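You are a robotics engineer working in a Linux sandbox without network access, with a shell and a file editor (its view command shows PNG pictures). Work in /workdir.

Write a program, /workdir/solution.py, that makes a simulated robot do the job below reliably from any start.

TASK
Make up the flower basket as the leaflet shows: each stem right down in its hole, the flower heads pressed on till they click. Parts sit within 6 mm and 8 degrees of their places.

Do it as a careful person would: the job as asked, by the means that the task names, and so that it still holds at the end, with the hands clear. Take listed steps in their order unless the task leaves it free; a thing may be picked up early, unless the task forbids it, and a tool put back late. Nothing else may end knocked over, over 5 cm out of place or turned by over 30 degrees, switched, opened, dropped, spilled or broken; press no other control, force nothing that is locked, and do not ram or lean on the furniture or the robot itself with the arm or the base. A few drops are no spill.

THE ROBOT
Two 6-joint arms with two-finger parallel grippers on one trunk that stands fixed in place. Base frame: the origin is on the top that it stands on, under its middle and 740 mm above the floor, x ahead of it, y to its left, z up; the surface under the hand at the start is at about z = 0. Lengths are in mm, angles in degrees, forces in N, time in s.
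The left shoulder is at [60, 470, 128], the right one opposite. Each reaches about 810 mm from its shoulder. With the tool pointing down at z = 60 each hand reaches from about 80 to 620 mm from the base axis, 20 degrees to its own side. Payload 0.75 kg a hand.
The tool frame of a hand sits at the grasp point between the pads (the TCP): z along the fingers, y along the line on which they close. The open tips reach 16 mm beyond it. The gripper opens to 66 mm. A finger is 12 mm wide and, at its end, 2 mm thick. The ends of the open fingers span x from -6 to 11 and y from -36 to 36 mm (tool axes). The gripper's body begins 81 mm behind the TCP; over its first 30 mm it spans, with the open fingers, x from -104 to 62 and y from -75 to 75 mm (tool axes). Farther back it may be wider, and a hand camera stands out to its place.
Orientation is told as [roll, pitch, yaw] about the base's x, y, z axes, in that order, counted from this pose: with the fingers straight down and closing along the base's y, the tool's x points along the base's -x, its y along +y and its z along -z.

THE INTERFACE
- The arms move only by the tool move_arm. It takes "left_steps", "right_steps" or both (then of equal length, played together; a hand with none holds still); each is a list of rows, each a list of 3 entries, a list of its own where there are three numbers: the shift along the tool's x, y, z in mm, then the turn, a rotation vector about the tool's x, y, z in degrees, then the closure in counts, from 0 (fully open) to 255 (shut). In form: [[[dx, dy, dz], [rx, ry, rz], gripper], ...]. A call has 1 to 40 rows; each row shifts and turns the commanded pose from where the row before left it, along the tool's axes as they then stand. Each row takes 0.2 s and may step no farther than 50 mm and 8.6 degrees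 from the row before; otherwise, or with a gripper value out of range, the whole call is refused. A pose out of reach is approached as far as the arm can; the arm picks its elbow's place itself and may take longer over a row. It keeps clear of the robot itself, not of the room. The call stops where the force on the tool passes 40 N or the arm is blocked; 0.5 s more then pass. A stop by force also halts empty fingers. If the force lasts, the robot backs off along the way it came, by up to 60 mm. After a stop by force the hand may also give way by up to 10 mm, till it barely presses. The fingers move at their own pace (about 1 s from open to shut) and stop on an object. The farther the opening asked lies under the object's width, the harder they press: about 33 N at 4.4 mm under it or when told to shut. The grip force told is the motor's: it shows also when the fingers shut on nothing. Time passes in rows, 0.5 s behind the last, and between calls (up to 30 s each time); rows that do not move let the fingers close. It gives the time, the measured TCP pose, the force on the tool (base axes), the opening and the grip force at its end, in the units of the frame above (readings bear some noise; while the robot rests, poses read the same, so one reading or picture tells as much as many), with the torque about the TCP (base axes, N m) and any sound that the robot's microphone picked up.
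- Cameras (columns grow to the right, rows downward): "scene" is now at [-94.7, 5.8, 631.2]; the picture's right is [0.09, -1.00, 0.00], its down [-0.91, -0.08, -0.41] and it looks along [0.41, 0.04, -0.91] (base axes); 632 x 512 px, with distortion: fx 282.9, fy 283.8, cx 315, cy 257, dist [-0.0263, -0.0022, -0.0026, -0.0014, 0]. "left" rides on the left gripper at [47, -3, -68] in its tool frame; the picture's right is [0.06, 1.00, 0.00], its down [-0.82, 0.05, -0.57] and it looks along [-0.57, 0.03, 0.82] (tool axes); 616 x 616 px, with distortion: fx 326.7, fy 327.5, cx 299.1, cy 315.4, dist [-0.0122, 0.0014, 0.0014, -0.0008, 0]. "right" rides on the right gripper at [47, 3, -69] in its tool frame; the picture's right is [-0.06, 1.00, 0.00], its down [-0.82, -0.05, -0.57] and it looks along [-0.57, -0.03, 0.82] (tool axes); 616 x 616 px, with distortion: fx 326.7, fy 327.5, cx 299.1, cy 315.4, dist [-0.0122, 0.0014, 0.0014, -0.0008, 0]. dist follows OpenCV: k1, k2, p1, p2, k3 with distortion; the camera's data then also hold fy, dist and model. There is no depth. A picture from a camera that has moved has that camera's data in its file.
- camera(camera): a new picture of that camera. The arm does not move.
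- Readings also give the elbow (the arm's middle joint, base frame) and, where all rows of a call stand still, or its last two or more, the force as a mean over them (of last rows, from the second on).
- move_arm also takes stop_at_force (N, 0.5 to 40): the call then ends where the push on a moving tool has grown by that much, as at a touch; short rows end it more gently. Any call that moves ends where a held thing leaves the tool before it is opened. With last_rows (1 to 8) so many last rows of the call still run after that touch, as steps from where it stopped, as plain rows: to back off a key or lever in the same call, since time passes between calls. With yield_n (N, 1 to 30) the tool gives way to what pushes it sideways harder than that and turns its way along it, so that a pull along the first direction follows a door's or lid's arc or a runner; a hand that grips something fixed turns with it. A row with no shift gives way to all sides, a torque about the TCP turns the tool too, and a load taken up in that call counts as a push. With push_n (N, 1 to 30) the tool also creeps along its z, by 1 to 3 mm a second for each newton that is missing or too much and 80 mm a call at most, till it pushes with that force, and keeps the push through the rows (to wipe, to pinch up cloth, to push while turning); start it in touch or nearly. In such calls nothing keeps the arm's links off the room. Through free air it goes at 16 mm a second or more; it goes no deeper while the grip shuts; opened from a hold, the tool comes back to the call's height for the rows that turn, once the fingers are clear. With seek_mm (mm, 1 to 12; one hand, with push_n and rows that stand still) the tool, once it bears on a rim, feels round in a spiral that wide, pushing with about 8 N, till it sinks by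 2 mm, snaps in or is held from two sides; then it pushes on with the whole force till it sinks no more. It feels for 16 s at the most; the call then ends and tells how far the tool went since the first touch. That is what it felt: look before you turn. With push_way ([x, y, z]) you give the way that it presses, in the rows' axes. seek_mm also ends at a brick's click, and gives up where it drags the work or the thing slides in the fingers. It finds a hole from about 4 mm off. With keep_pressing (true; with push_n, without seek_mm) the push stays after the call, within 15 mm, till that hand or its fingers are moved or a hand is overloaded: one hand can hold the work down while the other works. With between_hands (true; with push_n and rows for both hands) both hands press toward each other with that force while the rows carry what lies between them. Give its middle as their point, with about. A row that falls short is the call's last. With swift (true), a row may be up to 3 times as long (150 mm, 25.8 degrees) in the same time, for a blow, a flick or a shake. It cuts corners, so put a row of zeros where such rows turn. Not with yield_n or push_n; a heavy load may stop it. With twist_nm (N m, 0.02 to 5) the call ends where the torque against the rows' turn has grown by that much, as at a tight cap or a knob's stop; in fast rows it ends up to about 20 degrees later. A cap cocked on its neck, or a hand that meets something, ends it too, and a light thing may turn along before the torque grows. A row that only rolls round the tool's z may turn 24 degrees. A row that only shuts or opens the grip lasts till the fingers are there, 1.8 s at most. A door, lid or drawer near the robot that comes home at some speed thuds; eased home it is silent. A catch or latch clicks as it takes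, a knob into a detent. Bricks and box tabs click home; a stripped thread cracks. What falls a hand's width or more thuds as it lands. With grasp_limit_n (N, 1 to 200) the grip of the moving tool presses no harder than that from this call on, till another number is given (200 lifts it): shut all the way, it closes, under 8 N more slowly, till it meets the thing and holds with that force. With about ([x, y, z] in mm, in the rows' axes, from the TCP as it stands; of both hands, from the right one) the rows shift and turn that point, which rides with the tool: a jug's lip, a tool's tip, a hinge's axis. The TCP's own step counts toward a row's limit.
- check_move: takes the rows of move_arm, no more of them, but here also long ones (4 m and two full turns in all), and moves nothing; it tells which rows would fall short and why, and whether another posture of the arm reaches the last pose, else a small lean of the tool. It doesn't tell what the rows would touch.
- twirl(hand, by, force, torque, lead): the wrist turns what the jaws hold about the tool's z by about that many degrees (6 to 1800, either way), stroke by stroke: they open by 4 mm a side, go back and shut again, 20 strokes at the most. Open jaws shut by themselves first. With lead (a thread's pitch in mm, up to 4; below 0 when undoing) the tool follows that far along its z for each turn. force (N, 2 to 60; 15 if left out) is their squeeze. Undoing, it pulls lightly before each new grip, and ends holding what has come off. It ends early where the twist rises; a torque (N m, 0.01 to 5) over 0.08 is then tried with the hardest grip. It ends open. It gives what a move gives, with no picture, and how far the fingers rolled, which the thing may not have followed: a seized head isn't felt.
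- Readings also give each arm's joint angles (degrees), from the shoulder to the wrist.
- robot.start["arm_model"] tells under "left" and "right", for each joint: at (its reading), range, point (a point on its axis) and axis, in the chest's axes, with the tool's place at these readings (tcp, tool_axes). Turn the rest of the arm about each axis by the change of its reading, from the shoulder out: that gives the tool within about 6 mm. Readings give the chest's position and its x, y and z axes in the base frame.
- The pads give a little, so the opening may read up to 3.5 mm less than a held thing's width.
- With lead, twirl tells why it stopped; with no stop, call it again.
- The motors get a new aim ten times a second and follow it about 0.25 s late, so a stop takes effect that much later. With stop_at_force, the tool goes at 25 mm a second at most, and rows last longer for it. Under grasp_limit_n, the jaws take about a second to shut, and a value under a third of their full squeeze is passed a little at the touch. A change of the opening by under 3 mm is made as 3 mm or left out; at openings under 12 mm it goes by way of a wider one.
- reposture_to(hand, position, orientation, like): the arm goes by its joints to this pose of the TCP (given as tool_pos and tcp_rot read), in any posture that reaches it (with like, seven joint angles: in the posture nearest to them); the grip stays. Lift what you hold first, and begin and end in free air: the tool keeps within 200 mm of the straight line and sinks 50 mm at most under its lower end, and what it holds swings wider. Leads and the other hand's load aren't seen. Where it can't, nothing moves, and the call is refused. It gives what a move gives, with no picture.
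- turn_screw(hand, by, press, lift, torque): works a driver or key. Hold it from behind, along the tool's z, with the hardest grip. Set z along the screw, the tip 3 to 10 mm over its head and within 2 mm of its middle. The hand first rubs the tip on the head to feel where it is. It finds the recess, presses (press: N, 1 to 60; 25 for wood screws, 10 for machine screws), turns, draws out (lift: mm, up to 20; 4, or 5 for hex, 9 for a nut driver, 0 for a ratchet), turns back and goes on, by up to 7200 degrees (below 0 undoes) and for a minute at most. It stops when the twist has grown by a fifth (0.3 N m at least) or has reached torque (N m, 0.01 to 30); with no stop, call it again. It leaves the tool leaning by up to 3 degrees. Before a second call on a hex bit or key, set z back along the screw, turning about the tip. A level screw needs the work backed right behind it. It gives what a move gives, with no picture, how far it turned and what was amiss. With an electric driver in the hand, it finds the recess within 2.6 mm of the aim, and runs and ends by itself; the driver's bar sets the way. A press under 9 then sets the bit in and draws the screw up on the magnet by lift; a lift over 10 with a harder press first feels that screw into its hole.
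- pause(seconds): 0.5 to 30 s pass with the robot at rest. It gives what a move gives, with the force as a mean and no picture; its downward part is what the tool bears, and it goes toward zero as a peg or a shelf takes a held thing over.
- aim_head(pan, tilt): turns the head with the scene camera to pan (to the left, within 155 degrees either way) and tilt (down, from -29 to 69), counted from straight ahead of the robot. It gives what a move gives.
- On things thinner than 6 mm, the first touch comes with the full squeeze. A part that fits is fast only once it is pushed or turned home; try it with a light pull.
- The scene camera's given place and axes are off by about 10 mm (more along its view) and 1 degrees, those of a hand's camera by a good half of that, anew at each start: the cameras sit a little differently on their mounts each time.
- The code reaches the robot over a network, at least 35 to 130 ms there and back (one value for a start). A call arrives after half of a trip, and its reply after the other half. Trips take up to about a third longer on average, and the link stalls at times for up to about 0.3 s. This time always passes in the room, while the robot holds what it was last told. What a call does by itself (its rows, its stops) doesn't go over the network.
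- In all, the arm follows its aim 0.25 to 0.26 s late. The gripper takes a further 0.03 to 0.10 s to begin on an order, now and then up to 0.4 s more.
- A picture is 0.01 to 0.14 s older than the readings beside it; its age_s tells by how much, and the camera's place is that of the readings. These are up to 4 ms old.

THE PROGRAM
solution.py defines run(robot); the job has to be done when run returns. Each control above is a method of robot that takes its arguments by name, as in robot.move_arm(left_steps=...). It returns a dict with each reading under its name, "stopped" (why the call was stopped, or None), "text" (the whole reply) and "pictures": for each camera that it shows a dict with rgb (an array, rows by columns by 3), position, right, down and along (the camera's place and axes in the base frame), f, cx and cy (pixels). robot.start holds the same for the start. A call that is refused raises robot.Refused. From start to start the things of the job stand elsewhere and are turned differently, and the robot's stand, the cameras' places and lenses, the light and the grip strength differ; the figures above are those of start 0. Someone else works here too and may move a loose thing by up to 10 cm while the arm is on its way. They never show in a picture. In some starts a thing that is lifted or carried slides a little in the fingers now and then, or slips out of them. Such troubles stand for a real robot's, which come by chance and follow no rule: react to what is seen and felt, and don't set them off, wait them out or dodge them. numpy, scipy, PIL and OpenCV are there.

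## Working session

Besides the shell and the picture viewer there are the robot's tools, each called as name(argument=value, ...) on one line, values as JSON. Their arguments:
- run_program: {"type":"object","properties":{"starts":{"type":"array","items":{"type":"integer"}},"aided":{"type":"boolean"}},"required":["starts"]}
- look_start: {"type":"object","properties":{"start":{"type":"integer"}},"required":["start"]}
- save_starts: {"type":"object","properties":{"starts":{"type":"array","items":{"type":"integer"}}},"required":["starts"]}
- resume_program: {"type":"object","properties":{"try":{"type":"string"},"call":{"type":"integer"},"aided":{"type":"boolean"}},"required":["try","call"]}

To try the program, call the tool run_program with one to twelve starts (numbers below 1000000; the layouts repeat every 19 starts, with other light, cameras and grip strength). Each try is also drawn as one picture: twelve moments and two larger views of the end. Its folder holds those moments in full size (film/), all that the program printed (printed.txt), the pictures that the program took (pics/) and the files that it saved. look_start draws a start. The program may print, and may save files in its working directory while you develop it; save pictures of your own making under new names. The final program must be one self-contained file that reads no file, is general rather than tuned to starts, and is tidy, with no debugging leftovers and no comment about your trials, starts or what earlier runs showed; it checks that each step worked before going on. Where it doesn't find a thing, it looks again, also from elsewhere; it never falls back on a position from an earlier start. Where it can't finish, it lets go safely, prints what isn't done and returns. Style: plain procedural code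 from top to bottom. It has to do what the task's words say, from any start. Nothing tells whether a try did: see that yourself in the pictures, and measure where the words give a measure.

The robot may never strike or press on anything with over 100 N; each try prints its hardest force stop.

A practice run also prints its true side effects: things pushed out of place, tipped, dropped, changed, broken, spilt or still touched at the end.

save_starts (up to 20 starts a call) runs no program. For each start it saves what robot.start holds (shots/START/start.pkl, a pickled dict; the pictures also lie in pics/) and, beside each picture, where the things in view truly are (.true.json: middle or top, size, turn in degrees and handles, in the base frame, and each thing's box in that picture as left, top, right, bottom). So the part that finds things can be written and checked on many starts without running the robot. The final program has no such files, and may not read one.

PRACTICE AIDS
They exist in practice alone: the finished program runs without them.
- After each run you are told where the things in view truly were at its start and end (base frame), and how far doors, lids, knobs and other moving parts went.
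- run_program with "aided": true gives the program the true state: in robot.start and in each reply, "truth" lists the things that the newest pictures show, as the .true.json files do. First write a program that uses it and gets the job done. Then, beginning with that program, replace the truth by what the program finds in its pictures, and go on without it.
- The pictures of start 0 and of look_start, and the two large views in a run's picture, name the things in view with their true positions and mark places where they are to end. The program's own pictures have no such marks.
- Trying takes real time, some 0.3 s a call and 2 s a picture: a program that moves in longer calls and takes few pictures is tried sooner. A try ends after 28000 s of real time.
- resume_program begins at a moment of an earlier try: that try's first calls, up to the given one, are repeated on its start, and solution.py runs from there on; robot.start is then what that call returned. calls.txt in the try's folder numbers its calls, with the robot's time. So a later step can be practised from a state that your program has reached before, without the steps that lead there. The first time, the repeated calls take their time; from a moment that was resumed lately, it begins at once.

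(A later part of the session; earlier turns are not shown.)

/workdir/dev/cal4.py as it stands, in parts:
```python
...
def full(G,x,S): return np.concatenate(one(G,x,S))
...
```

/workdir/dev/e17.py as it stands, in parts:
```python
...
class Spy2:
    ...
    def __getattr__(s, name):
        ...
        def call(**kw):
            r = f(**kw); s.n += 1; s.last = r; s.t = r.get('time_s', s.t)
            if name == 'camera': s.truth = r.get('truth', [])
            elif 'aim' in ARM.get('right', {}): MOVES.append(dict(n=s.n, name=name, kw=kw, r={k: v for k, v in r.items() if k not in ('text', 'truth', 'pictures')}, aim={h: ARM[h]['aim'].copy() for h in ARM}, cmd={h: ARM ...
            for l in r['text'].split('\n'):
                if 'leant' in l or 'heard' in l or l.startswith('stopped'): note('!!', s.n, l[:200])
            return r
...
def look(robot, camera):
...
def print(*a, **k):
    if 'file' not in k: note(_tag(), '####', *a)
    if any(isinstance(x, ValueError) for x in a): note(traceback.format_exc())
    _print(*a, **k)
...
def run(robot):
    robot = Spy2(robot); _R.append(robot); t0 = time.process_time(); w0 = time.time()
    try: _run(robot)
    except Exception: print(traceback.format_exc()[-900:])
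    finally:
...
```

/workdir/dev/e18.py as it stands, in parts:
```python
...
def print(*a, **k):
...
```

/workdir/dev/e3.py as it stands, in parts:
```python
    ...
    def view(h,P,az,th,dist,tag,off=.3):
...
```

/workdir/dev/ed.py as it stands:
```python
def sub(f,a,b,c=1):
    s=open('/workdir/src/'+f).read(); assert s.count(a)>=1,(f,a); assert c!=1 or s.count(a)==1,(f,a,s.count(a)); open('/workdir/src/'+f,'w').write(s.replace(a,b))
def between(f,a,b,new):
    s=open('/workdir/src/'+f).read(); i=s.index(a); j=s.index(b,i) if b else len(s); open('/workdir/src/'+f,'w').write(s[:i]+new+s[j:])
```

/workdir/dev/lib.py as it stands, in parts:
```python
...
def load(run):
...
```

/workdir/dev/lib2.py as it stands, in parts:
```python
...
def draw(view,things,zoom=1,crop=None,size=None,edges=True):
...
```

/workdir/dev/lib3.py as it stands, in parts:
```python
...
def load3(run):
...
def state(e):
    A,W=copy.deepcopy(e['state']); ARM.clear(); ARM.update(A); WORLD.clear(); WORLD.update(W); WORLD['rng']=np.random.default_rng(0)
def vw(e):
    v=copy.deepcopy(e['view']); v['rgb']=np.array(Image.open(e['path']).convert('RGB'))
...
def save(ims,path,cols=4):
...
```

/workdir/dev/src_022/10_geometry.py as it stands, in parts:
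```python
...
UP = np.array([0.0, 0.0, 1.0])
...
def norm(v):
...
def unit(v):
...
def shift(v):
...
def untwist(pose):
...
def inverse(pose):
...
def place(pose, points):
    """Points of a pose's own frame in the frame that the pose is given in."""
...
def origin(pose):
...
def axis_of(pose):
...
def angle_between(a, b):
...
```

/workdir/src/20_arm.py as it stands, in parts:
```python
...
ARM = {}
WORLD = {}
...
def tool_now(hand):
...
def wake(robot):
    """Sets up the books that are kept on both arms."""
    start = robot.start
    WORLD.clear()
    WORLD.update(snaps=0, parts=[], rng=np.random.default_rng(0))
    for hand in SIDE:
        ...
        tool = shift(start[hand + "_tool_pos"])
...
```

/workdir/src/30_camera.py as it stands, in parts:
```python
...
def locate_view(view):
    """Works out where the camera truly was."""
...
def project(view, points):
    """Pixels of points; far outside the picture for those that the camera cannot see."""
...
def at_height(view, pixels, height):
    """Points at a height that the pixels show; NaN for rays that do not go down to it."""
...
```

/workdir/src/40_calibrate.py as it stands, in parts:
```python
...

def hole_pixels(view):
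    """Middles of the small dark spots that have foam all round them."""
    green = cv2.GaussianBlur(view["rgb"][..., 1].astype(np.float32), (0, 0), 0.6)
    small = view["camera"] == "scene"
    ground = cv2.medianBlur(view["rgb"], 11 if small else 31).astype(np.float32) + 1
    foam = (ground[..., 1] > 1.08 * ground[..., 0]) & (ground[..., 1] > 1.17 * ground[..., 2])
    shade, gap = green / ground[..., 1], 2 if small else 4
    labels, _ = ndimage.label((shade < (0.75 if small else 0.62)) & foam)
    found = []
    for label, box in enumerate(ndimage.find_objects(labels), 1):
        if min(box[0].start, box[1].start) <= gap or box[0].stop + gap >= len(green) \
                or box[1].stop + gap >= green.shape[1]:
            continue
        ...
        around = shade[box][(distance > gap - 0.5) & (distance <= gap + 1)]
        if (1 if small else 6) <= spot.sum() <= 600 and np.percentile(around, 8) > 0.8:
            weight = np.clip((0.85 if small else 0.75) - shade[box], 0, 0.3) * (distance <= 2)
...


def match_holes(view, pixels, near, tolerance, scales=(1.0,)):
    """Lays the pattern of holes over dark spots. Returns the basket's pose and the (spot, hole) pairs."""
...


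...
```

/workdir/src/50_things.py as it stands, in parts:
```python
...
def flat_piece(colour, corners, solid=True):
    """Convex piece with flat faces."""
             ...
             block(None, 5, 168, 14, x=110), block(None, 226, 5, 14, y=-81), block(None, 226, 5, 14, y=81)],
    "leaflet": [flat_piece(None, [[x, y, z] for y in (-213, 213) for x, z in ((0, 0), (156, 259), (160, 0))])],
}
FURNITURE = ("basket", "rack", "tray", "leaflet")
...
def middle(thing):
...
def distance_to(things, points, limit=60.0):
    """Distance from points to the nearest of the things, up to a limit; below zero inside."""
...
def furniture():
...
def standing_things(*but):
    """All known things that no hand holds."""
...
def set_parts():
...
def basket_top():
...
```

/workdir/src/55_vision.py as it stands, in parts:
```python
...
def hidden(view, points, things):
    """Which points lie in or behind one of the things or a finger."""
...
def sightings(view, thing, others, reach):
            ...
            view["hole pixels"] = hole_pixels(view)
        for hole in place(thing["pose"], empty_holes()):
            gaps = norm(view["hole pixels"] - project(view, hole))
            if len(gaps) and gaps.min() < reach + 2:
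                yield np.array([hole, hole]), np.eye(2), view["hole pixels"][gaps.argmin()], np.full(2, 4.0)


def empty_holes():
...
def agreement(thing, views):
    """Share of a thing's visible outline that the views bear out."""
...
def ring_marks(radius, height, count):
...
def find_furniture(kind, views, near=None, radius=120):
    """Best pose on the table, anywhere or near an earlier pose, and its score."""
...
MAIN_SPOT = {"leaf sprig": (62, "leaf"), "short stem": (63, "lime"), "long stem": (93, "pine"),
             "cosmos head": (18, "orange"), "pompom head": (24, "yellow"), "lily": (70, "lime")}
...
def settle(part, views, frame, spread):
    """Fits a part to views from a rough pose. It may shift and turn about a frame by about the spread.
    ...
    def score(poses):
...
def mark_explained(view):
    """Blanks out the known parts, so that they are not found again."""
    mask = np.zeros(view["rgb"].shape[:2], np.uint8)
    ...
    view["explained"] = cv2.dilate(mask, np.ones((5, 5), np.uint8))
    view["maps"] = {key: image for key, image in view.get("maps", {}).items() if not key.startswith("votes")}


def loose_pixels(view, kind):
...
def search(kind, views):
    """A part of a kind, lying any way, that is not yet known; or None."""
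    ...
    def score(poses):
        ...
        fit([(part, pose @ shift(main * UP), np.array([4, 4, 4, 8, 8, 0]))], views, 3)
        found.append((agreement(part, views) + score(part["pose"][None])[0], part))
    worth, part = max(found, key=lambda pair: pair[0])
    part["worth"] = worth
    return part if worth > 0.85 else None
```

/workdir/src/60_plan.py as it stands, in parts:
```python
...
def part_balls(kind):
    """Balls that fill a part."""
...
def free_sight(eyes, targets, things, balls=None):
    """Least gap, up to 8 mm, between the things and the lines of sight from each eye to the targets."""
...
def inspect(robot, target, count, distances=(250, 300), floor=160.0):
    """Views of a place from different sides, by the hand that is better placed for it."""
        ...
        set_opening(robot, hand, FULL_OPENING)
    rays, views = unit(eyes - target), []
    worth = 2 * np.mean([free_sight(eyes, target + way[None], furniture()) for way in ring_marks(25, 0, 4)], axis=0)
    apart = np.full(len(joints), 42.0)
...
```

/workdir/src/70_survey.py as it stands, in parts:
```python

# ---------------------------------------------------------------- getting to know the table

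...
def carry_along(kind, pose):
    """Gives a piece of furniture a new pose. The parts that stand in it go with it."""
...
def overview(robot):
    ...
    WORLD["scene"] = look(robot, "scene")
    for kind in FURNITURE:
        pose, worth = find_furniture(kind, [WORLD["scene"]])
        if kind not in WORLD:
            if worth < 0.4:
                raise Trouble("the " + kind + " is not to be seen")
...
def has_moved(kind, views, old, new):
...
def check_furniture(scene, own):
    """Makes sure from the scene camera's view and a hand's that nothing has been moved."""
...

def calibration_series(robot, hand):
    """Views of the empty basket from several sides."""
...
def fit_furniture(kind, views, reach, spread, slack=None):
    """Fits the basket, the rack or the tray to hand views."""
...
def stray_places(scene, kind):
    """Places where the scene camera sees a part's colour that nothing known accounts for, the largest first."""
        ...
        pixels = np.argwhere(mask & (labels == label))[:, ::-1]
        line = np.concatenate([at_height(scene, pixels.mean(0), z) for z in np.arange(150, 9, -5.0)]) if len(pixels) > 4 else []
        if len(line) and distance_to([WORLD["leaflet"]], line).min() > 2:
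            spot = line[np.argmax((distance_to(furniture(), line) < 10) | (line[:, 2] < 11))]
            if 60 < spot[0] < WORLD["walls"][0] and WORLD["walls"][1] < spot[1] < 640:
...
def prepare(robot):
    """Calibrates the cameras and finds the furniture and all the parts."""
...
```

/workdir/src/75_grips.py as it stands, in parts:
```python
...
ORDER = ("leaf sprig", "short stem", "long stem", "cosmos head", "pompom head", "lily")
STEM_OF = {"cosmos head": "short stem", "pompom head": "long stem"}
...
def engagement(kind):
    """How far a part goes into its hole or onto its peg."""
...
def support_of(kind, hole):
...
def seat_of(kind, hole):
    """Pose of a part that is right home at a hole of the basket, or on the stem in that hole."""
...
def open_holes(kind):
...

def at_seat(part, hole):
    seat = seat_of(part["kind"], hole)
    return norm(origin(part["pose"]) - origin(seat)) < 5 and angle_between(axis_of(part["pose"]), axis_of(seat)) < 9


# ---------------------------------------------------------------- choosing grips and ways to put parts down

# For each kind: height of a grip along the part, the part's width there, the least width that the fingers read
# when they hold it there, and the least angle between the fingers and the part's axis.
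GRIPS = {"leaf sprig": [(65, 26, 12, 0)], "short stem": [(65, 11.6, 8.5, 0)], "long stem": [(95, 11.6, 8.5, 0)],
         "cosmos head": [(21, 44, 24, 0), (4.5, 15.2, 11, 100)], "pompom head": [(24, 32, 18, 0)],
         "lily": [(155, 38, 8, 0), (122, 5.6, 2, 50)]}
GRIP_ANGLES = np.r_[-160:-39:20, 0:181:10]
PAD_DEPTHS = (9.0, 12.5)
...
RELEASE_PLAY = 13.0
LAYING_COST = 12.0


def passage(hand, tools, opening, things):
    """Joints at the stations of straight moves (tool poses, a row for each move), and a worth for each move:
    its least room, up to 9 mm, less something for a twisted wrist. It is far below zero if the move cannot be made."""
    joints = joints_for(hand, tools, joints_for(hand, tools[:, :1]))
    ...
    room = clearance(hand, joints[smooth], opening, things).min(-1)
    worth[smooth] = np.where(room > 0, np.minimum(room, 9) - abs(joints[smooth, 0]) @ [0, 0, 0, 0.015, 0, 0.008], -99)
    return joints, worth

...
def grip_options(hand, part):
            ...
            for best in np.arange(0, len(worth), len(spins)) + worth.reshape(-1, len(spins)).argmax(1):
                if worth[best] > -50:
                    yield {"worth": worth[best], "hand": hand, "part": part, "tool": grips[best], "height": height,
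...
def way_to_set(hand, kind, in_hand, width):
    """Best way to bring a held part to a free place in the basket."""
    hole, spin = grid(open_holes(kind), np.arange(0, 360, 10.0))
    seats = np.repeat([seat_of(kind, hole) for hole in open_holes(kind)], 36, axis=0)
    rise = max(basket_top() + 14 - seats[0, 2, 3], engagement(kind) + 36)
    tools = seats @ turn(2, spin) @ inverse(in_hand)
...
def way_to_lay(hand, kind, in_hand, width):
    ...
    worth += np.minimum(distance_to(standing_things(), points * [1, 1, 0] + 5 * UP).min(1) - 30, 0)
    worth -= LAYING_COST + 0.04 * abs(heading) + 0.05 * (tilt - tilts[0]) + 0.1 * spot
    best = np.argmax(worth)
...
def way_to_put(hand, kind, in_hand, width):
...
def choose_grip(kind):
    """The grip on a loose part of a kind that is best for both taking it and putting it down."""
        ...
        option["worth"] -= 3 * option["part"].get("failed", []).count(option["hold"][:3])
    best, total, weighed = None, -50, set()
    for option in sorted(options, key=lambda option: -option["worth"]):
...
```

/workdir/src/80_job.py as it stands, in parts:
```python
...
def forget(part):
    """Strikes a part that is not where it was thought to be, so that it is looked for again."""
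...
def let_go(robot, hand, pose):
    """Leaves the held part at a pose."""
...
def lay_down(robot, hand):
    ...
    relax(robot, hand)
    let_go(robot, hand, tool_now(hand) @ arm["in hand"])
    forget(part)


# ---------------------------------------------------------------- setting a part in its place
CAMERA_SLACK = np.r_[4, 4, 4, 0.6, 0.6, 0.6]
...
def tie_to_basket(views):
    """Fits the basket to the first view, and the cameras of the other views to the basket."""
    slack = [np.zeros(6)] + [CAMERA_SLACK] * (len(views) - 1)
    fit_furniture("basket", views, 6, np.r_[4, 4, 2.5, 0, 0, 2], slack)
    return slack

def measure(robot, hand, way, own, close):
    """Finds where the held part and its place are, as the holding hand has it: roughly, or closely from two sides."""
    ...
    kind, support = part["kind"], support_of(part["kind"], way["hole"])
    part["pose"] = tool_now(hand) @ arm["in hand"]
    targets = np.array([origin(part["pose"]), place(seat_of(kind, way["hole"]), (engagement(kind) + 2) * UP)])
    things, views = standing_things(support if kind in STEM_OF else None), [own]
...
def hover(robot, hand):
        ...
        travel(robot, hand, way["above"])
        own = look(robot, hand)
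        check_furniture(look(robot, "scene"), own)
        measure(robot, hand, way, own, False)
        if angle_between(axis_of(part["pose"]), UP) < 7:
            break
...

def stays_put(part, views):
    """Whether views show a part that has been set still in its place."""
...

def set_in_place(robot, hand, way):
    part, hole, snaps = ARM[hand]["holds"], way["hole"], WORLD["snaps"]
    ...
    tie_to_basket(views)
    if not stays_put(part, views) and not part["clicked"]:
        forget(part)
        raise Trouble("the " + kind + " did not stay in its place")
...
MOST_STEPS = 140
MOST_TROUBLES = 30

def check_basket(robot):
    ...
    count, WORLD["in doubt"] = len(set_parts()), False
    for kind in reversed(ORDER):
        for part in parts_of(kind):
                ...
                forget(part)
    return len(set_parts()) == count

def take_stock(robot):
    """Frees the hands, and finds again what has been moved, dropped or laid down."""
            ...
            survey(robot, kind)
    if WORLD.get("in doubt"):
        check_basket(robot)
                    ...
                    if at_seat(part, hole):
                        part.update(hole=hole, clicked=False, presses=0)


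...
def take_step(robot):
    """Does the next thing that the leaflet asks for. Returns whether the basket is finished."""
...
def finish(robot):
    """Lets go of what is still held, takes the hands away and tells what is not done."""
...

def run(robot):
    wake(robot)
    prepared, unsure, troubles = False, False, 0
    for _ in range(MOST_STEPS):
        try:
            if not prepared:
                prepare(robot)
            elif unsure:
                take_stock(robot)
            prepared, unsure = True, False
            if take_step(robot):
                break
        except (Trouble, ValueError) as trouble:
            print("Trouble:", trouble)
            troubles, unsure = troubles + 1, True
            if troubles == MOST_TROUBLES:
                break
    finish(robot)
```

View /tmp/a.png

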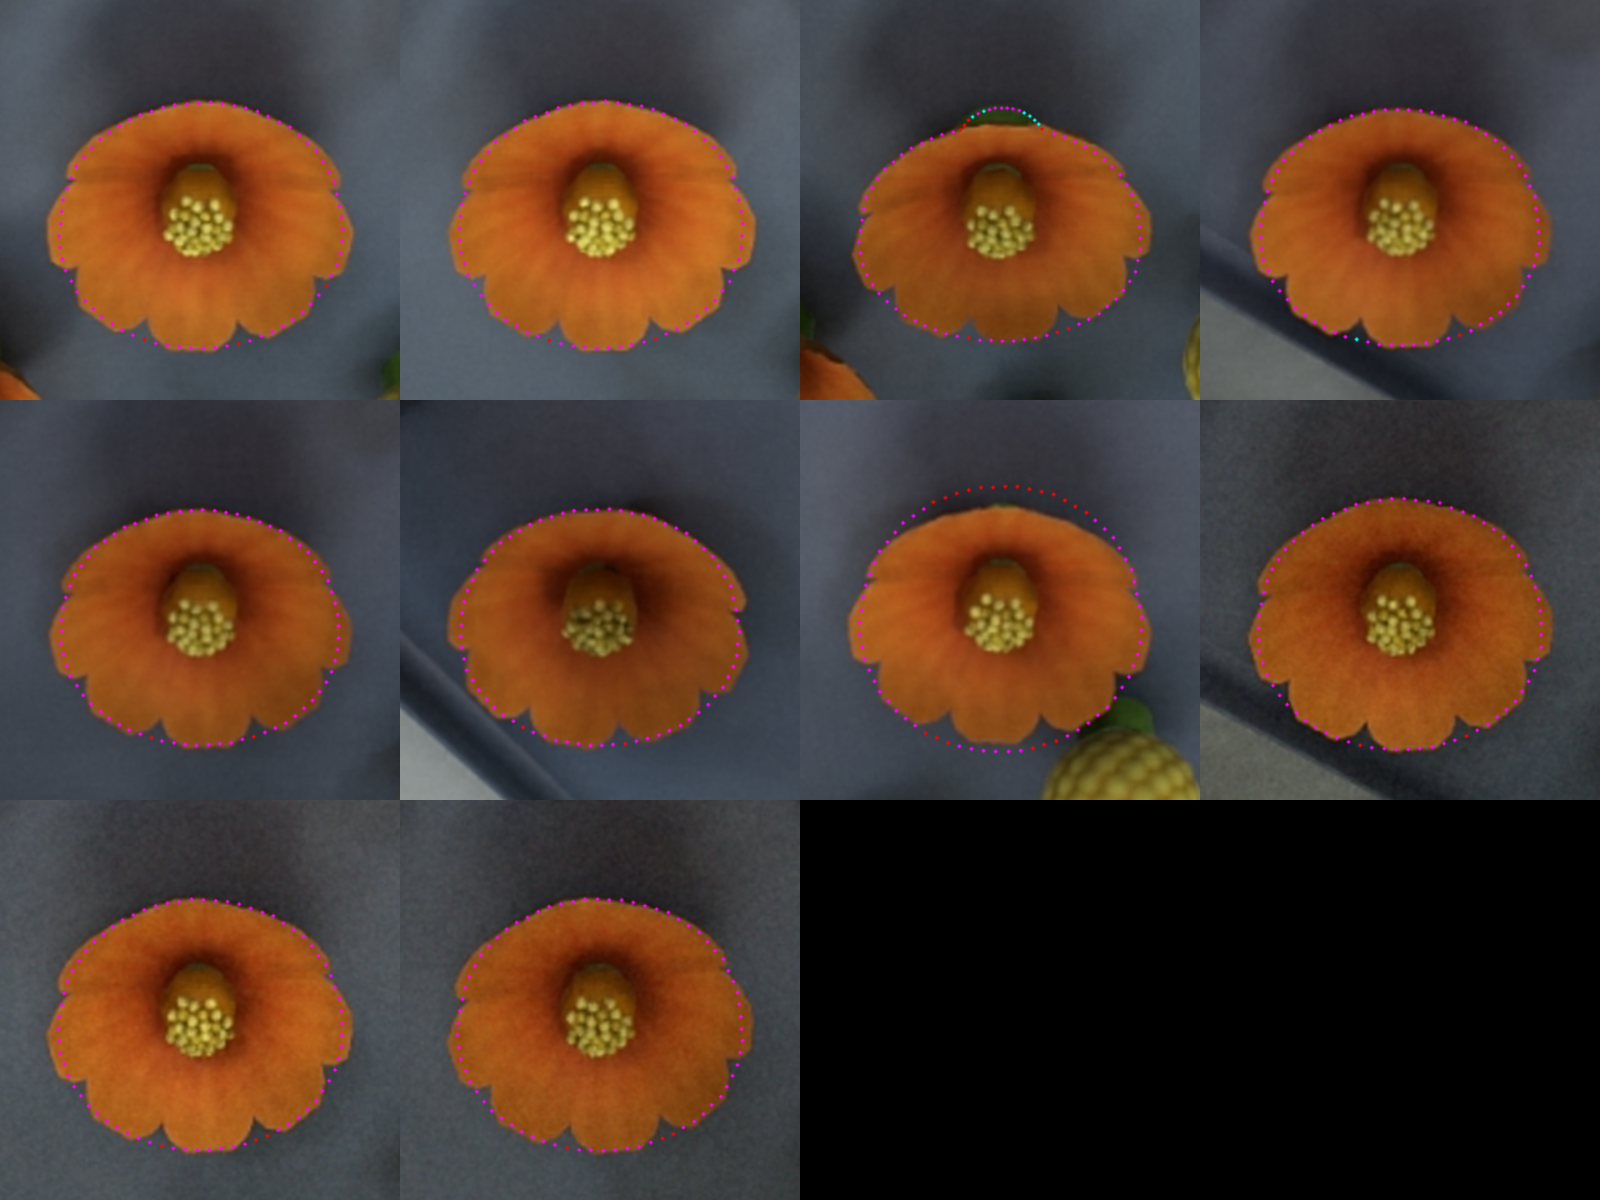

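```bash
cd /workdir; for s in 0 5 13 15 16; do grep " measure " runs/024_start$s/notes.txt | head -32 | sed -E 's/.*basket \[ *[-0-9.]+ +[-0-9.]+ +([-0-9.]+) *\].*/\1/' | tr '\n' ' '; echo; done; for s in 0 5 13 15 16; do grep "lower to -2:" runs/024_start$s/notes.txt | head -10 | sed -E 's/.*: \[ *[-0-9.]+ +[-0-9.]+ +([-0-9.]+) *\] F \[ *[-0-9.]+ +[-0-9.]+ +([-0-9.]+) *\].*/\1(\2)/' | tr '\n' ' '; echo; done; grep -B14 -A3 "did not stay" runs/024_start15/notes.txt | head -20 | cut -c1-200
```

```text
0.03 0.35 1.13 0.24 -0.39 0.04 -0.17 0.13 -0.47 -0.73 -1.06 -0.67 -0.09 -0.4 -0.08 -0.79 -0.95 -0.37 -0.17 0.01 0.16 -0.03 0.15 0.49 0.4 0.52 0.68 0.52 0.41 0.37 0.87 0.85 
0.46 0.51 0.47 -0.49 0.39 0.42 1. 0.67 0.15 0.38 -0.1 -0.46 -0.58 -0.85 -1. -0.81 -0.13 0.24 0.17 -0.02 0.21 0.24 0.12 0. -0.04 -0.04 -0.2 -0.27 -0.21 -0.04 0.57 0.85 
-0.45 -0.67 -0.51 0.1 -1.88 -1.09 -0.9 -0.98 -0.72 -0.43 -0.54 -0.55 -0.99 -1.75 -1.01 -1.96 -2.33 -0.92 -1.2 -0.94 -0.66 -0.7 -0.38 -0.2 -0.16 0.17 -0.11 0.19 -0.05 -0.12 -0.26 0.2 
1.39 -0.28 -1.02 0.34 1.77 2.65 -1.41 -0.41 -0.06 -5.43 -1.3 -0.97 -0.32 -0.35 -0.98 -0.36 -0.77 -0.17 -0.93 -1. -0.97 -0.72 -0.46 -0.78 -0.45 -0.38 -0.54 -0.76 -0.93 -0.7 -0.41 -0.46 
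1.17 1.09 0.7 0.58 0.93 0.03 0.9 0.58 0.2 0.39 -0.32 -0.08 -0.38 0.1 -0.08 -0.15 -0.35 -0.3 -0.22 -0.24 -0.14 -0.06 0.08 0.08 0.03 0.23 0.17 0.05 0.25 0.42 0.53 0.84 
1.48(7.1) 1.38(7.9) 0.37(9.2) -0.81(8.5) 0.78(7.1) -0.4(8.1) -0.87(7.1) 0.11(7.1) 0.57(7.6) -0.68(6.9) 
1.7(8.9) 2.02(6.7) 0.5(7.6) -0.(4.1) -0.26(6.6) 0.31(9.) 0.13(7.) 0.6(6.) -1.08(6.) -0.84(5.1) 
1.43(6.7) 1.72(7.8) 1.13(6.9) -0.24(7.2) 0.18(7.5) 0.21(12.) 2.84(4.5) 0.75(8.) 1.4(8.) 0.23(7.4) 
0.07(4.2) 0.28(6.6) 2.75(7.8) -1.06(5.9) 3.21(11.2) 1.(10.9) 0.(8.1) 3.37(3.4) 0.(8.) -0.02(7.6) 
0.77(7.1) 2.14(11.5) -0.19(6.7) 0.8(9.3) 0.41(11.9) 0.4(9.7) 0.83(5.2) -0.25(7.) 0.69(6.5) 1.02(8.2) 
[174 t218] settle 0.96 short stem [347.87  45.39  60.03] tilt 0.1 true-est [-1.87 -1.39  1.97] tilt 0 z [22.0, 101.0] 
[174 t218] choose_grip == short stem [ 277.96 -189.81   43.12] tilt 0.2 hold ['right', 65.0, 20.0, 9.0] worth 8.5 open 33.6 lean 20 
[178 t222] settle 0.92 short stem [ 277.12 -187.72   42.98] tilt 0.3 true-est [ 0.88 -0.28  1.02] tilt 0 z [4.0, 83.0] 
[182 t229] pick_up width 10.8 
[189 t237] settle 0.91 short stem [250.78  62.86 161.49] tilt 0.7 true-est [-2.78 -0.86  0.51] tilt 1 z [122.0, 201.0] 
[189 t237] measure foot in seat [ -0.54  -1.69 100.1 ] tilt 0.7 in hand [24.6  -0.56 70.84] basket [294.84  27.22  -0.06] width 10.8 
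[189 t237] hover hole 5 worth 9.0 q [70.19 30.94 72.77 -0.05 56.43  0.15] 
[193 t242] settle 0.94 short stem [251.9   66.24 102.27] tilt 1.3 true-est [-3.9  -4.24  2.73] tilt 0 z [65.0, 144.0] 
[193 t242] measure foot in seat [-1.55 -1.96 46.26] tilt 1.4 in hand [22.7  -0.62 74.01] basket [297.72  31.39  -5.43] width 10.8 
[197 t246] come_to miss [-0.02  0.25 -0.46] 
[198 t248] lower to 21.0: [-0.68  1.56 25.77] F [0.5 0.6 4.3] 
[199 t250] lower to -2: [-1.17  3.69  3.21] F [-0.4  1.9 11.2] 
[207 t262] relax load 21.0 snaps 0 
[211 t265] settle 0.93 short stem [252.34  63.22  64.46] tilt 0.4 true-est [-1.34  0.78 -2.46] tilt 0 z [22.0, 101.0] 
[211 t265] #### Trouble: the short stem did not stay in its place
[211 t265] > take_stock 
[214 t270] > seek short stem
[220 t278] search short stem [249.76  64.87  61.82] tilt 1.2 worth 1.62 true-est [ 1.24 -0.87  0.18] tilt 0 z [22.0, 101.0] 
```

```bash
cd /workdir && cat > /tmp/a.py <<'EOF'
exec(open('/workdir/dev/lib3.py').read())
L=load3('024_start15')
ns=[n for n in L if 189<n<=193]; print(ns)
state(L[193]); V=[vw(L[n]) for n in ns]
def show(v):
    im=draw(v,[WORLD['basket']],2)
    for h in project(v,place(WORLD['basket']['pose'],empty_holes())): cv2.drawMarker(im,tuple((h*2+.5).round().astype(int).tolist()),(255,255,0),0,14)
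    for h in hole_pixels(v): cv2.circle(im,tuple((h*2+.5).round().astype(int).tolist()),10,(0,255,255))
    return im[:800]
ims=[show(v) for v in V]
tie_to_basket(V); print(untwist(WORLD['basket']['pose']))
ims+=[show(v) for v in V]
save([cv2.resize(i,None,fx=.7,fy=.7) for i in ims],'/tmp/a.png',len(V))
EOF
python /tmp/a.py
```

```text
[191, 193]
[297.6   31.19  -5.02  -0.    -0.   -38.37]
```

View /tmp/a.png

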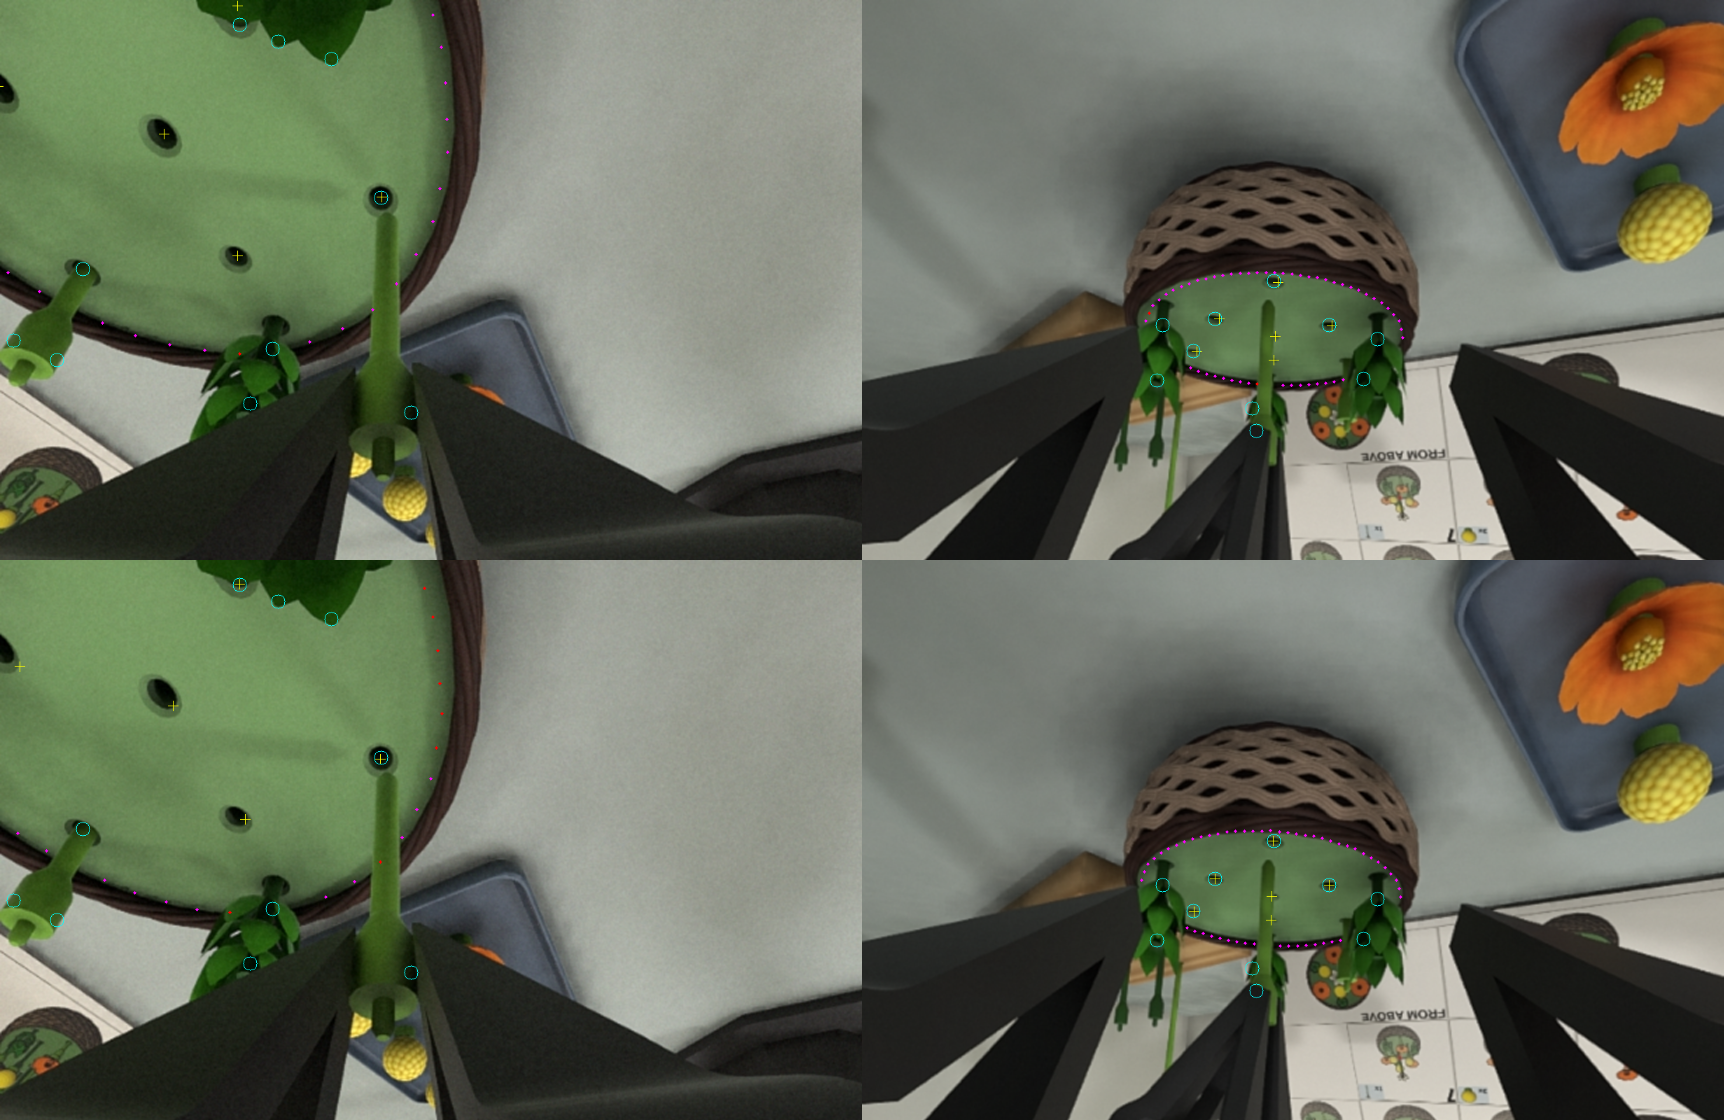

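```bash
cd /workdir && cp -r src dev/src_024 && cat > /tmp/e.py <<'EOF'
exec(open('/workdir/dev/ed.py').read())
sub('40_calibrate.py','''    small = view["camera"] == "scene"
    ground = cv2.medianBlur(view["rgb"], 11 if small else 31).astype(np.float32) + 1
    foam = (ground[..., 1] > 1.08 * ground[..., 0]) & (ground[..., 1] > 1.17 * ground[..., 2])
    shade, gap = green / ground[..., 1], 2 if small else 4
    labels, _ = ndimage.label((shade < (0.75 if small else 0.62)) & foam)
    found = []
    for label, box in enumerate(ndimage.find_objects(labels), 1):
''','''    small = view["camera"] == "scene"
    ground = cv2.medianBlur(view["rgb"], 11 if small else 39).astype(np.float32) + 1
    foam = (ground[..., 1] > 1.08 * ground[..., 0]) & (ground[..., 1] > 1.17 * ground[..., 2])
    shade = green / ground[..., 1]
    labels, _ = ndimage.label((shade < (0.75 if small else 0.62)) & foam)
    found, areas = [], np.bincount(labels.ravel())
    for label, box in enumerate(ndimage.find_objects(labels), 1):
        gap = 2 if small else int(np.clip(0.5 * np.sqrt(areas[label]), 4, 10))
''')
sub('40_calibrate.py','(1 if small else 6) <= spot.sum() <= 600','(1 if small else 6) <= areas[label] <= 700')
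sub('55_vision.py','''        for hole in place(thing["pose"], empty_holes()):
            gaps = norm(view["hole pixels"] - project(view, hole))
            if len(gaps) and gaps.min() < reach + 2:
''','''        for hole in place(thing["pose"], empty_holes()):
            gaps = norm(view["hole pixels"] - project(view, hole))
            if len(gaps) and gaps.min() < reach + 2 and not hidden(view, hole + ring_marks(2.5, 2, 4), others).any():
''')
EOF
python /tmp/e.py; cat > /tmp/a.py <<'EOF'
exec(open('/workdir/dev/lib3.py').read())
new=hole_pixels
s=open('/workdir/dev/src_024/40_calibrate.py').read(); exec(s[s.index('def hole_pixels'):s.index('def match_holes')]); old=hole_pixels; hole_pixels=new
R={}
for st in (0,5,13,15,16,9):
    L=load3(f'024_start{st}'); ns=sorted(L)
    for i,n in enumerate(ns[:-4]):
        e=L[n]
        if n>600 or e['view']['camera']=='scene' or e['stack'][-1] not in('set_in_place','hover','watch','calibration_series'): continue
        cal=e['stack'][-1]=='calibration_series'
        if not cal and (i%3): continue
        nxt=next(L[m] for m in ns[i+1:] if 'tool' in L[m]['view'] and L[m]['stack'][-1] not in ('watch','calibration_series'))
        state(nxt); v=locate_view(vw(e))
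        H=place(WORLD['basket']['pose'],empty_holes()); P=project(v,H); sc=v['focal'][0]/norm(H-origin(v['pose']))
        for name,f in (('old',old),('new',new)):
            px=f(v); d=norm(P[:,None]-px[None]).min(1)/sc if len(px) else np.full(len(P),99)
            r=R.setdefault((e['stack'][-1],name),[0,0,0,[]]); r[0]+=(d<2.5).sum(); r[1]+=len(px); r[2]+=1; r[3]+=list(d[d<2.5])
for k,r in sorted(R.items()): print(k,r[:3],np.median(r[3]).round(2))
EOF
python /tmp/a.py
```

```text
('calibration_series', 'new') [np.int64(734), 832, 75] 0.2
('calibration_series', 'old') [np.int64(722), 830, 75] 0.2
('hover', 'new') [np.int64(37), 199, 33] 0.06
('hover', 'old') [np.int64(35), 193, 33] 0.05
('set_in_place', 'new') [np.int64(140), 659, 96] 0.55
('set_in_place', 'old') [np.int64(95), 698, 96] 0.49
('watch', 'new') [np.int64(144), 530, 75] 1.12
('watch', 'old') [np.int64(137), 664, 75] 1.13
```

```bash
cd /workdir && cat > /tmp/e.py <<'EOF'
exec(open('/workdir/dev/ed.py').read())
# leaflet: leaning card, open at its sides
sub('50_things.py','''    "leaflet": [flat_piece(None, [[x, y, z] for y in (-213, 213) for x, z in ((0, 0), (156, 259), (160, 0))])],
''','''    "leaflet": [flat_piece(None, [[x, y, z] for y in (-half, half) for x, z in section])
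                for half, section in ((217, ((0, 0), (156, 259), (166, 259), (10, 0))),
                                      (150, ((0, 0), (156, 259), (160, 0))))],
''')
sub('70_survey.py','''        line = np.concatenate([at_height(scene, pixels.mean(0), z) for z in np.arange(150, 9, -5.0)]) if len(pixels) > 4 else []
        if len(line) and distance_to([WORLD["leaflet"]], line).min() > 2:
''','''        if len(pixels) <= 4:
            break
        line = np.concatenate([at_height(scene, pixels.mean(0), z) for z in np.arange(260, 9, -5.0)])
        if distance_to([WORLD["leaflet"]], line).min() > 2:
''')
# search: never a known part again
sub('55_vision.py','''        found.append((agreement(part, views) + score(part["pose"][None])[0], part))
''','''        known = np.mean(distance_to(WORLD["parts"], place(part["pose"], part_balls(kind)[:, :3])) < 2) > 0.4
        found.append((agreement(part, views) + score(part["pose"][None])[0] - known, part))
''')
sub('55_vision.py','''    part["worth"] = worth
    return part if worth > 0.85 else None
''','''    part["worth"] = worth
    if kind in STEM_OF and angle_between(axis_of(part["pose"]), UP) < 25:
        part["pose"] = shift(place(part["pose"], main * UP) - main * UP)
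    return part if worth > 0.85 else None
''')
sub('55_vision.py','''    """Blanks out the known parts, so that they are not found again."""''','''    """Blanks out the known parts, so that they are not taken for something else."""''')
sub('55_vision.py','''if not key.startswith("votes")}
''','''if not key.startswith("votes")}
    return view
''')
sub('70_survey.py','''    for kind in FURNITURE:
        views, pose = [scene, own] if kind == "basket" else [scene], WORLD[kind]["seen"]
        if has_moved(kind, views, pose, find_furniture(kind, views, pose)[0]):
''','''    scene, own = mark_explained(dict(scene)), mark_explained(dict(own))
    for kind in FURNITURE:
        views, pose = [scene, own] if kind == "basket" else [scene], WORLD[kind]["seen"]
        if has_moved(kind, views, pose, find_furniture(kind, views, pose)[0]):
            WORLD[kind]["moved"] = True
''')
sub('60_plan.py','''free_sight(eyes, target + way[None], furniture()) for way''','''free_sight(eyes, target + way[None], things) for way''')
sub('60_plan.py','''    rays, views = unit(eyes - target), []
''','''    rays, views, things = unit(eyes - target), [], standing_things()
''')
# seats and grips
between('75_grips.py','def at_seat','# ------------','''def at_seat(part, hole):
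    pose, spot = inverse(seat_of(part["kind"], hole)) @ part["pose"], MAIN_SPOT[part["kind"]][0] * UP
    miss = place(pose, spot) - spot
    return norm(miss[:2]) < 10 and abs(miss[2]) < 7 and (part["kind"] in STEM_OF or axis_of(pose)[2] > 0.9)


''')
between('75_grips.py','GRIPS = {','GRIP_ANGLES','''GRIPS = {"leaf sprig": [(65, 26, 12, 0), (29, 4.8, 1.5, 80), (15, 4.8, 1.5, 60)],
         "short stem": [(65, 11.6, 8.5, 0), (40, 5.6, 2, 70), (18, 5.6, 2, 50)],
         "long stem": [(95, 11.6, 8.5, 0), (68, 5.6, 2, 70), (22, 5.6, 2, 50)],
         "cosmos head": [(21, 44, 24, 0), (4.5, 15.2, 11, 100)], "pompom head": [(24, 32, 18, 0)],
         "lily": [(155, 38, 8, 0), (122, 5.6, 2, 50), (75, 5.6, 2, 40), (25, 5.6, 2, 40)]}
''')
sub('75_grips.py','''LAYING_COST = 12.0
''','''HOPELESS = -80.0
''')
sub('75_grips.py','''    its least room, up to 9 mm, less something for a twisted wrist. It is far below zero if the move cannot be made."""''',
'''    its least room, up to 9 mm, less something for a twisted wrist. It is well below zero if the hand would brush
    past something, and hopeless if the move cannot be made."""''')
sub('75_grips.py','''    worth[smooth] = np.where(room > 0, np.minimum(room, 9) - abs(joints[smooth, 0]) @ [0, 0, 0, 0.015, 0, 0.008], -99)
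''','''    worth[smooth] = (np.select([room > 0, room > -5], [np.minimum(room, 9), 3 * room - 22], -99)
                     - abs(joints[smooth, 0]) @ [0, 0, 0, 0.015, 0, 0.008])
''')
sub('75_grips.py','if worth[best] > -50:','if worth[best] > HOPELESS:')
sub('75_grips.py','''    worth -= LAYING_COST + 0.04''','''    worth -= 12 + 4 * WORLD["laid down"] + 0.04''')
sub('75_grips.py','best, total, weighed = None, -50, set()','best, total, weighed = None, HOPELESS, set()')
sub('80_job.py','-50','HOPELESS',3)
sub('20_arm.py','''    WORLD.update(snaps=0, parts=[], rng=np.random.default_rng(0))''','''    WORLD.update({"snaps": 0, "laid down": 0, "in doubt": False, "parts": [], "rng": np.random.default_rng(0)})''')
sub('75_grips.py','''    """Best way to bring a held part to a free place in the basket."""
''','''    """Best way to bring a held part to a free place in the basket."""
    if not open_holes(kind):
        return {"worth": -99.0, "hole": None}
''')
sub('80_job.py','''    let_go(robot, hand, tool_now(hand) @ arm["in hand"])
    forget(part)
''','''    let_go(robot, hand, tool_now(hand) @ arm["in hand"])
    forget(part)
    WORLD["laid down"] += 1
''')
sub('80_job.py','''        own = look(robot, hand)
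        check_furniture(look(robot, "scene"), own)
        measure(robot, hand, way, own, False)
''','''        own, part["pose"] = look(robot, hand), tool_now(hand) @ arm["in hand"]
        check_furniture(look(robot, "scene"), own)
        measure(robot, hand, way, own, False)
''')
sub('80_job.py','''        own = look(robot, hand)
        if attempt:
''','''        own, part["pose"] = look(robot, hand), tool_now(hand) @ ARM[hand]["in hand"]
        if attempt:
''')
sub('80_job.py','''    part["pose"] = tool_now(hand) @ arm["in hand"]
    targets =''','''    targets =''')
sub('80_job.py','''    slack = [np.zeros(6)] + [CAMERA_SLACK] * (len(views) - 1)
    fit_furniture("basket", views, 6, np.r_[4, 4, 2.5, 0, 0, 2], slack)
''','''    slack, pose = [np.zeros(6)] + [CAMERA_SLACK] * (len(views) - 1), WORLD["basket"]["pose"]
    carry_along("basket", shift(-origin(pose) * UP) @ pose)
    fit_furniture("basket", views, 6, np.r_[4, 4, 1.5, 0, 0, 2], slack)
''')
between('80_job.py','def stays_put','def set_in_place','''def shown_in_place(part, views):
    """Whether views show a part that has been set still in its place."""
    before = part["pose"]
    agreed = settle(part, views, before @ shift(engagement(part["kind"]) * UP), [1.5, 1.5, 3, 2, 2, 0])
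    if agreed > 0.4 and at_seat(part, part["hole"]):
        return True
    part["pose"] = before
    return False


def stays_put(robot, part, views):
    """Whether a part that has been set is in its place. If the views leave doubt, it is looked at from elsewhere."""
    if shown_in_place(part, views):
        return True
    views = inspect(robot, place(part["pose"], MAIN_SPOT[part["kind"]][0] * UP), 3, (190, 230, 270), basket_top() + 10)
    tie_to_basket(views)
    part["pose"] = seat_of(part["kind"], part["hole"])
    return shown_in_place(part, views)


''')
sub('80_job.py','''    if not stays_put(part, views) and not part["clicked"]:
''','''    WORLD["laid down"] = 0
    if not stays_put(robot, part, views):
''')
between('80_job.py','''    for kind in reversed(ORDER):''','''    return len(set_parts()) == count''','''    bearers = [support_of(part["kind"], part["hole"]) for part in set_parts()]
    for part in set_parts():
        if all(part is not bearer for bearer in bearers) and not stays_put(robot, part, views):
            forget(part)
''')
sub('80_job.py','''    if WORLD.get("in doubt"):''','''    if WORLD["in doubt"]:''')
sub('80_job.py','''                        part.update(hole=hole, clicked=False, presses=0)
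''','''                        clicks = sum(other["clicked"] for other in set_parts())
                        part.update(hole=hole, pose=seat_of(kind, hole), presses=0,
                                    clicked=kind in STEM_OF and WORLD["snaps"] > clicks)
''')
sub('80_job.py','MOST_TROUBLES = 30','MOST_TROUBLES = 8')
between('80_job.py','def run(robot)',None,'''def run(robot):
    wake(robot)
    prepared, unsure, troubles, most_set = False, False, 0, 0
    for _ in range(MOST_STEPS):
        try:
            if not prepared:
                prepare(robot)
            elif unsure:
                take_stock(robot)
            prepared, unsure = True, False
            if take_step(robot):
                break
        except (Trouble, ValueError, IndexError) as trouble:
            print("Trouble:", trouble)
            troubles, unsure = troubles + 1, True
        if len(set_parts()) > most_set:
            troubles, most_set = 0, len(set_parts())
        if troubles == MOST_TROUBLES:
            break
    finish(robot)
''')
EOF
python /tmp/e.py && python - <<'EOF'
s=open('/workdir/dev/lib3.py').read()
s=s.replace("WORLD['rng']=np.random.default_rng(0)\n","WORLD['rng']=np.random.default_rng(0); WORLD.setdefault('laid down',0)\n")
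open('/workdir/dev/lib3.py','w').write(s)
s=open('/workdir/dev/e17.py').read()
s=s.replace("            r = f(**kw); s.n += 1;","            if s.t > CAP: raise SystemError('dev time cap')\n            r = f(**kw); s.n += 1;").replace("_R = []","_R = []; CAP = 1500").replace("isinstance(x, ValueError)","isinstance(x, (ValueError, IndexError))").replace("traceback.format_exc()[-900:]","traceback.format_exc()[-300:]")
open('/workdir/dev/e17.py','w').write(s)
EOF
cat > /tmp/a.py <<'EOF'
exec(open('/workdir/dev/lib3.py').read())
def show(kind):
    t=time.time()
    try:
        g=choose_grip(kind); w=way_to_put(g['hand'],kind,inverse(g['tool']),g['width'])
        print('  ',kind,middle(g['part']),g['hold'],'worth %.1f'%g['worth'],'open',g['opening'],'lean %.0f'%angle_between(axis_of(g['part']['pose']@g['tool']),-UP),'way',w['hole'],'%.1f'%w['worth'],'t %.1f'%(time.time()-t))
    except Trouble as e: print('  ',e)
for s in (4,14,18):
    L=load3(f'024_start{s}'); D=pickle.load(open(RUN+'/log.pkl','rb'))
    state(dict(state=D['end'])); WORLD['scene']=vw([e for e in L.values() if e['view']['camera']=='scene' and e['stack'][-1]=='overview'][-1])
    print(s); show('leaf sprig')
    if s!=18:
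        WORLD['parts']=[p for p in WORLD['parts'] if p['kind'] not in('short stem','long stem') and not(p['kind']=='leaf sprig' and 'hole' not in p)]; show('lily')
L=load3('024_start6')
for ns in ((58,60,62),(76,78,80),(88,90,92),(172,174,176)):
    state(L[ns[-1]]); p=search('leaf sprig',[vw(L[n]) for n in ns]); print(ns,p and (middle(p),axis_of(p['pose']),p['worth']))
    if ns[0]==58: keep_=p
state(L[92]); WORLD['scene']=vw(L[49]); print(stray_places(WORLD['scene'],'leaf sprig'))
WORLD['parts']=[p for p in WORLD['parts'] if p['kind']!='leaf sprig']+[keep_]; show('leaf sprig')
EOF
python /tmp/a.py
```

```text
4
   leaf sprig [ 413.51 -327.52   10.36] ('right', 29, np.int64(80), np.float64(12.5)) worth -5.4 open 15.8 lean 24 way None -5.4 t 0.9
   lily [393.69 -27.62  12.18] ('right', 75, np.int64(90), np.float64(9.0)) worth -9.2 open 16.6 lean 25 way None -5.6 t 0.5
14
   leaf sprig [435.39 -81.72  10.38] ('right', 15, np.int64(80), np.float64(12.5)) worth -9.0 open 15.8 lean 1 way None -5.4 t 0.3
   lily [ 420.97 -161.44   13.62] ('right', 155, np.int64(80), np.float64(9.0)) worth 3.6 open 60 lean 12 way 0 8.2 t 0.2
18
   leaf sprig [ 347.39 -265.94    8.64] ('right', 29, np.int64(80), np.float64(12.5)) worth -7.1 open 15.8 lean 24 way None -5.4 t 0.4
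(58, 60, 62) (array([ 555.26, -230.85,   12.95]), array([-0.5 , -0.86,  0.12]), np.float64(1.7710389545945486))
(76, 78, 80) (array([ 554.64, -230.11,   13.08]), array([-0.5 , -0.86,  0.13]), np.float64(1.5864346364404969))
(88, 90, 92) None
(172, 174, 176) None
[array([ 551.22, -254.17,   10.  ])]
   leaf sprig [ 555.26 -230.85   12.95] ('right', 65, np.int64(40), np.float64(9.0)) worth 5.8 open 48 lean 43 way 9 8.8 t 0.1
```

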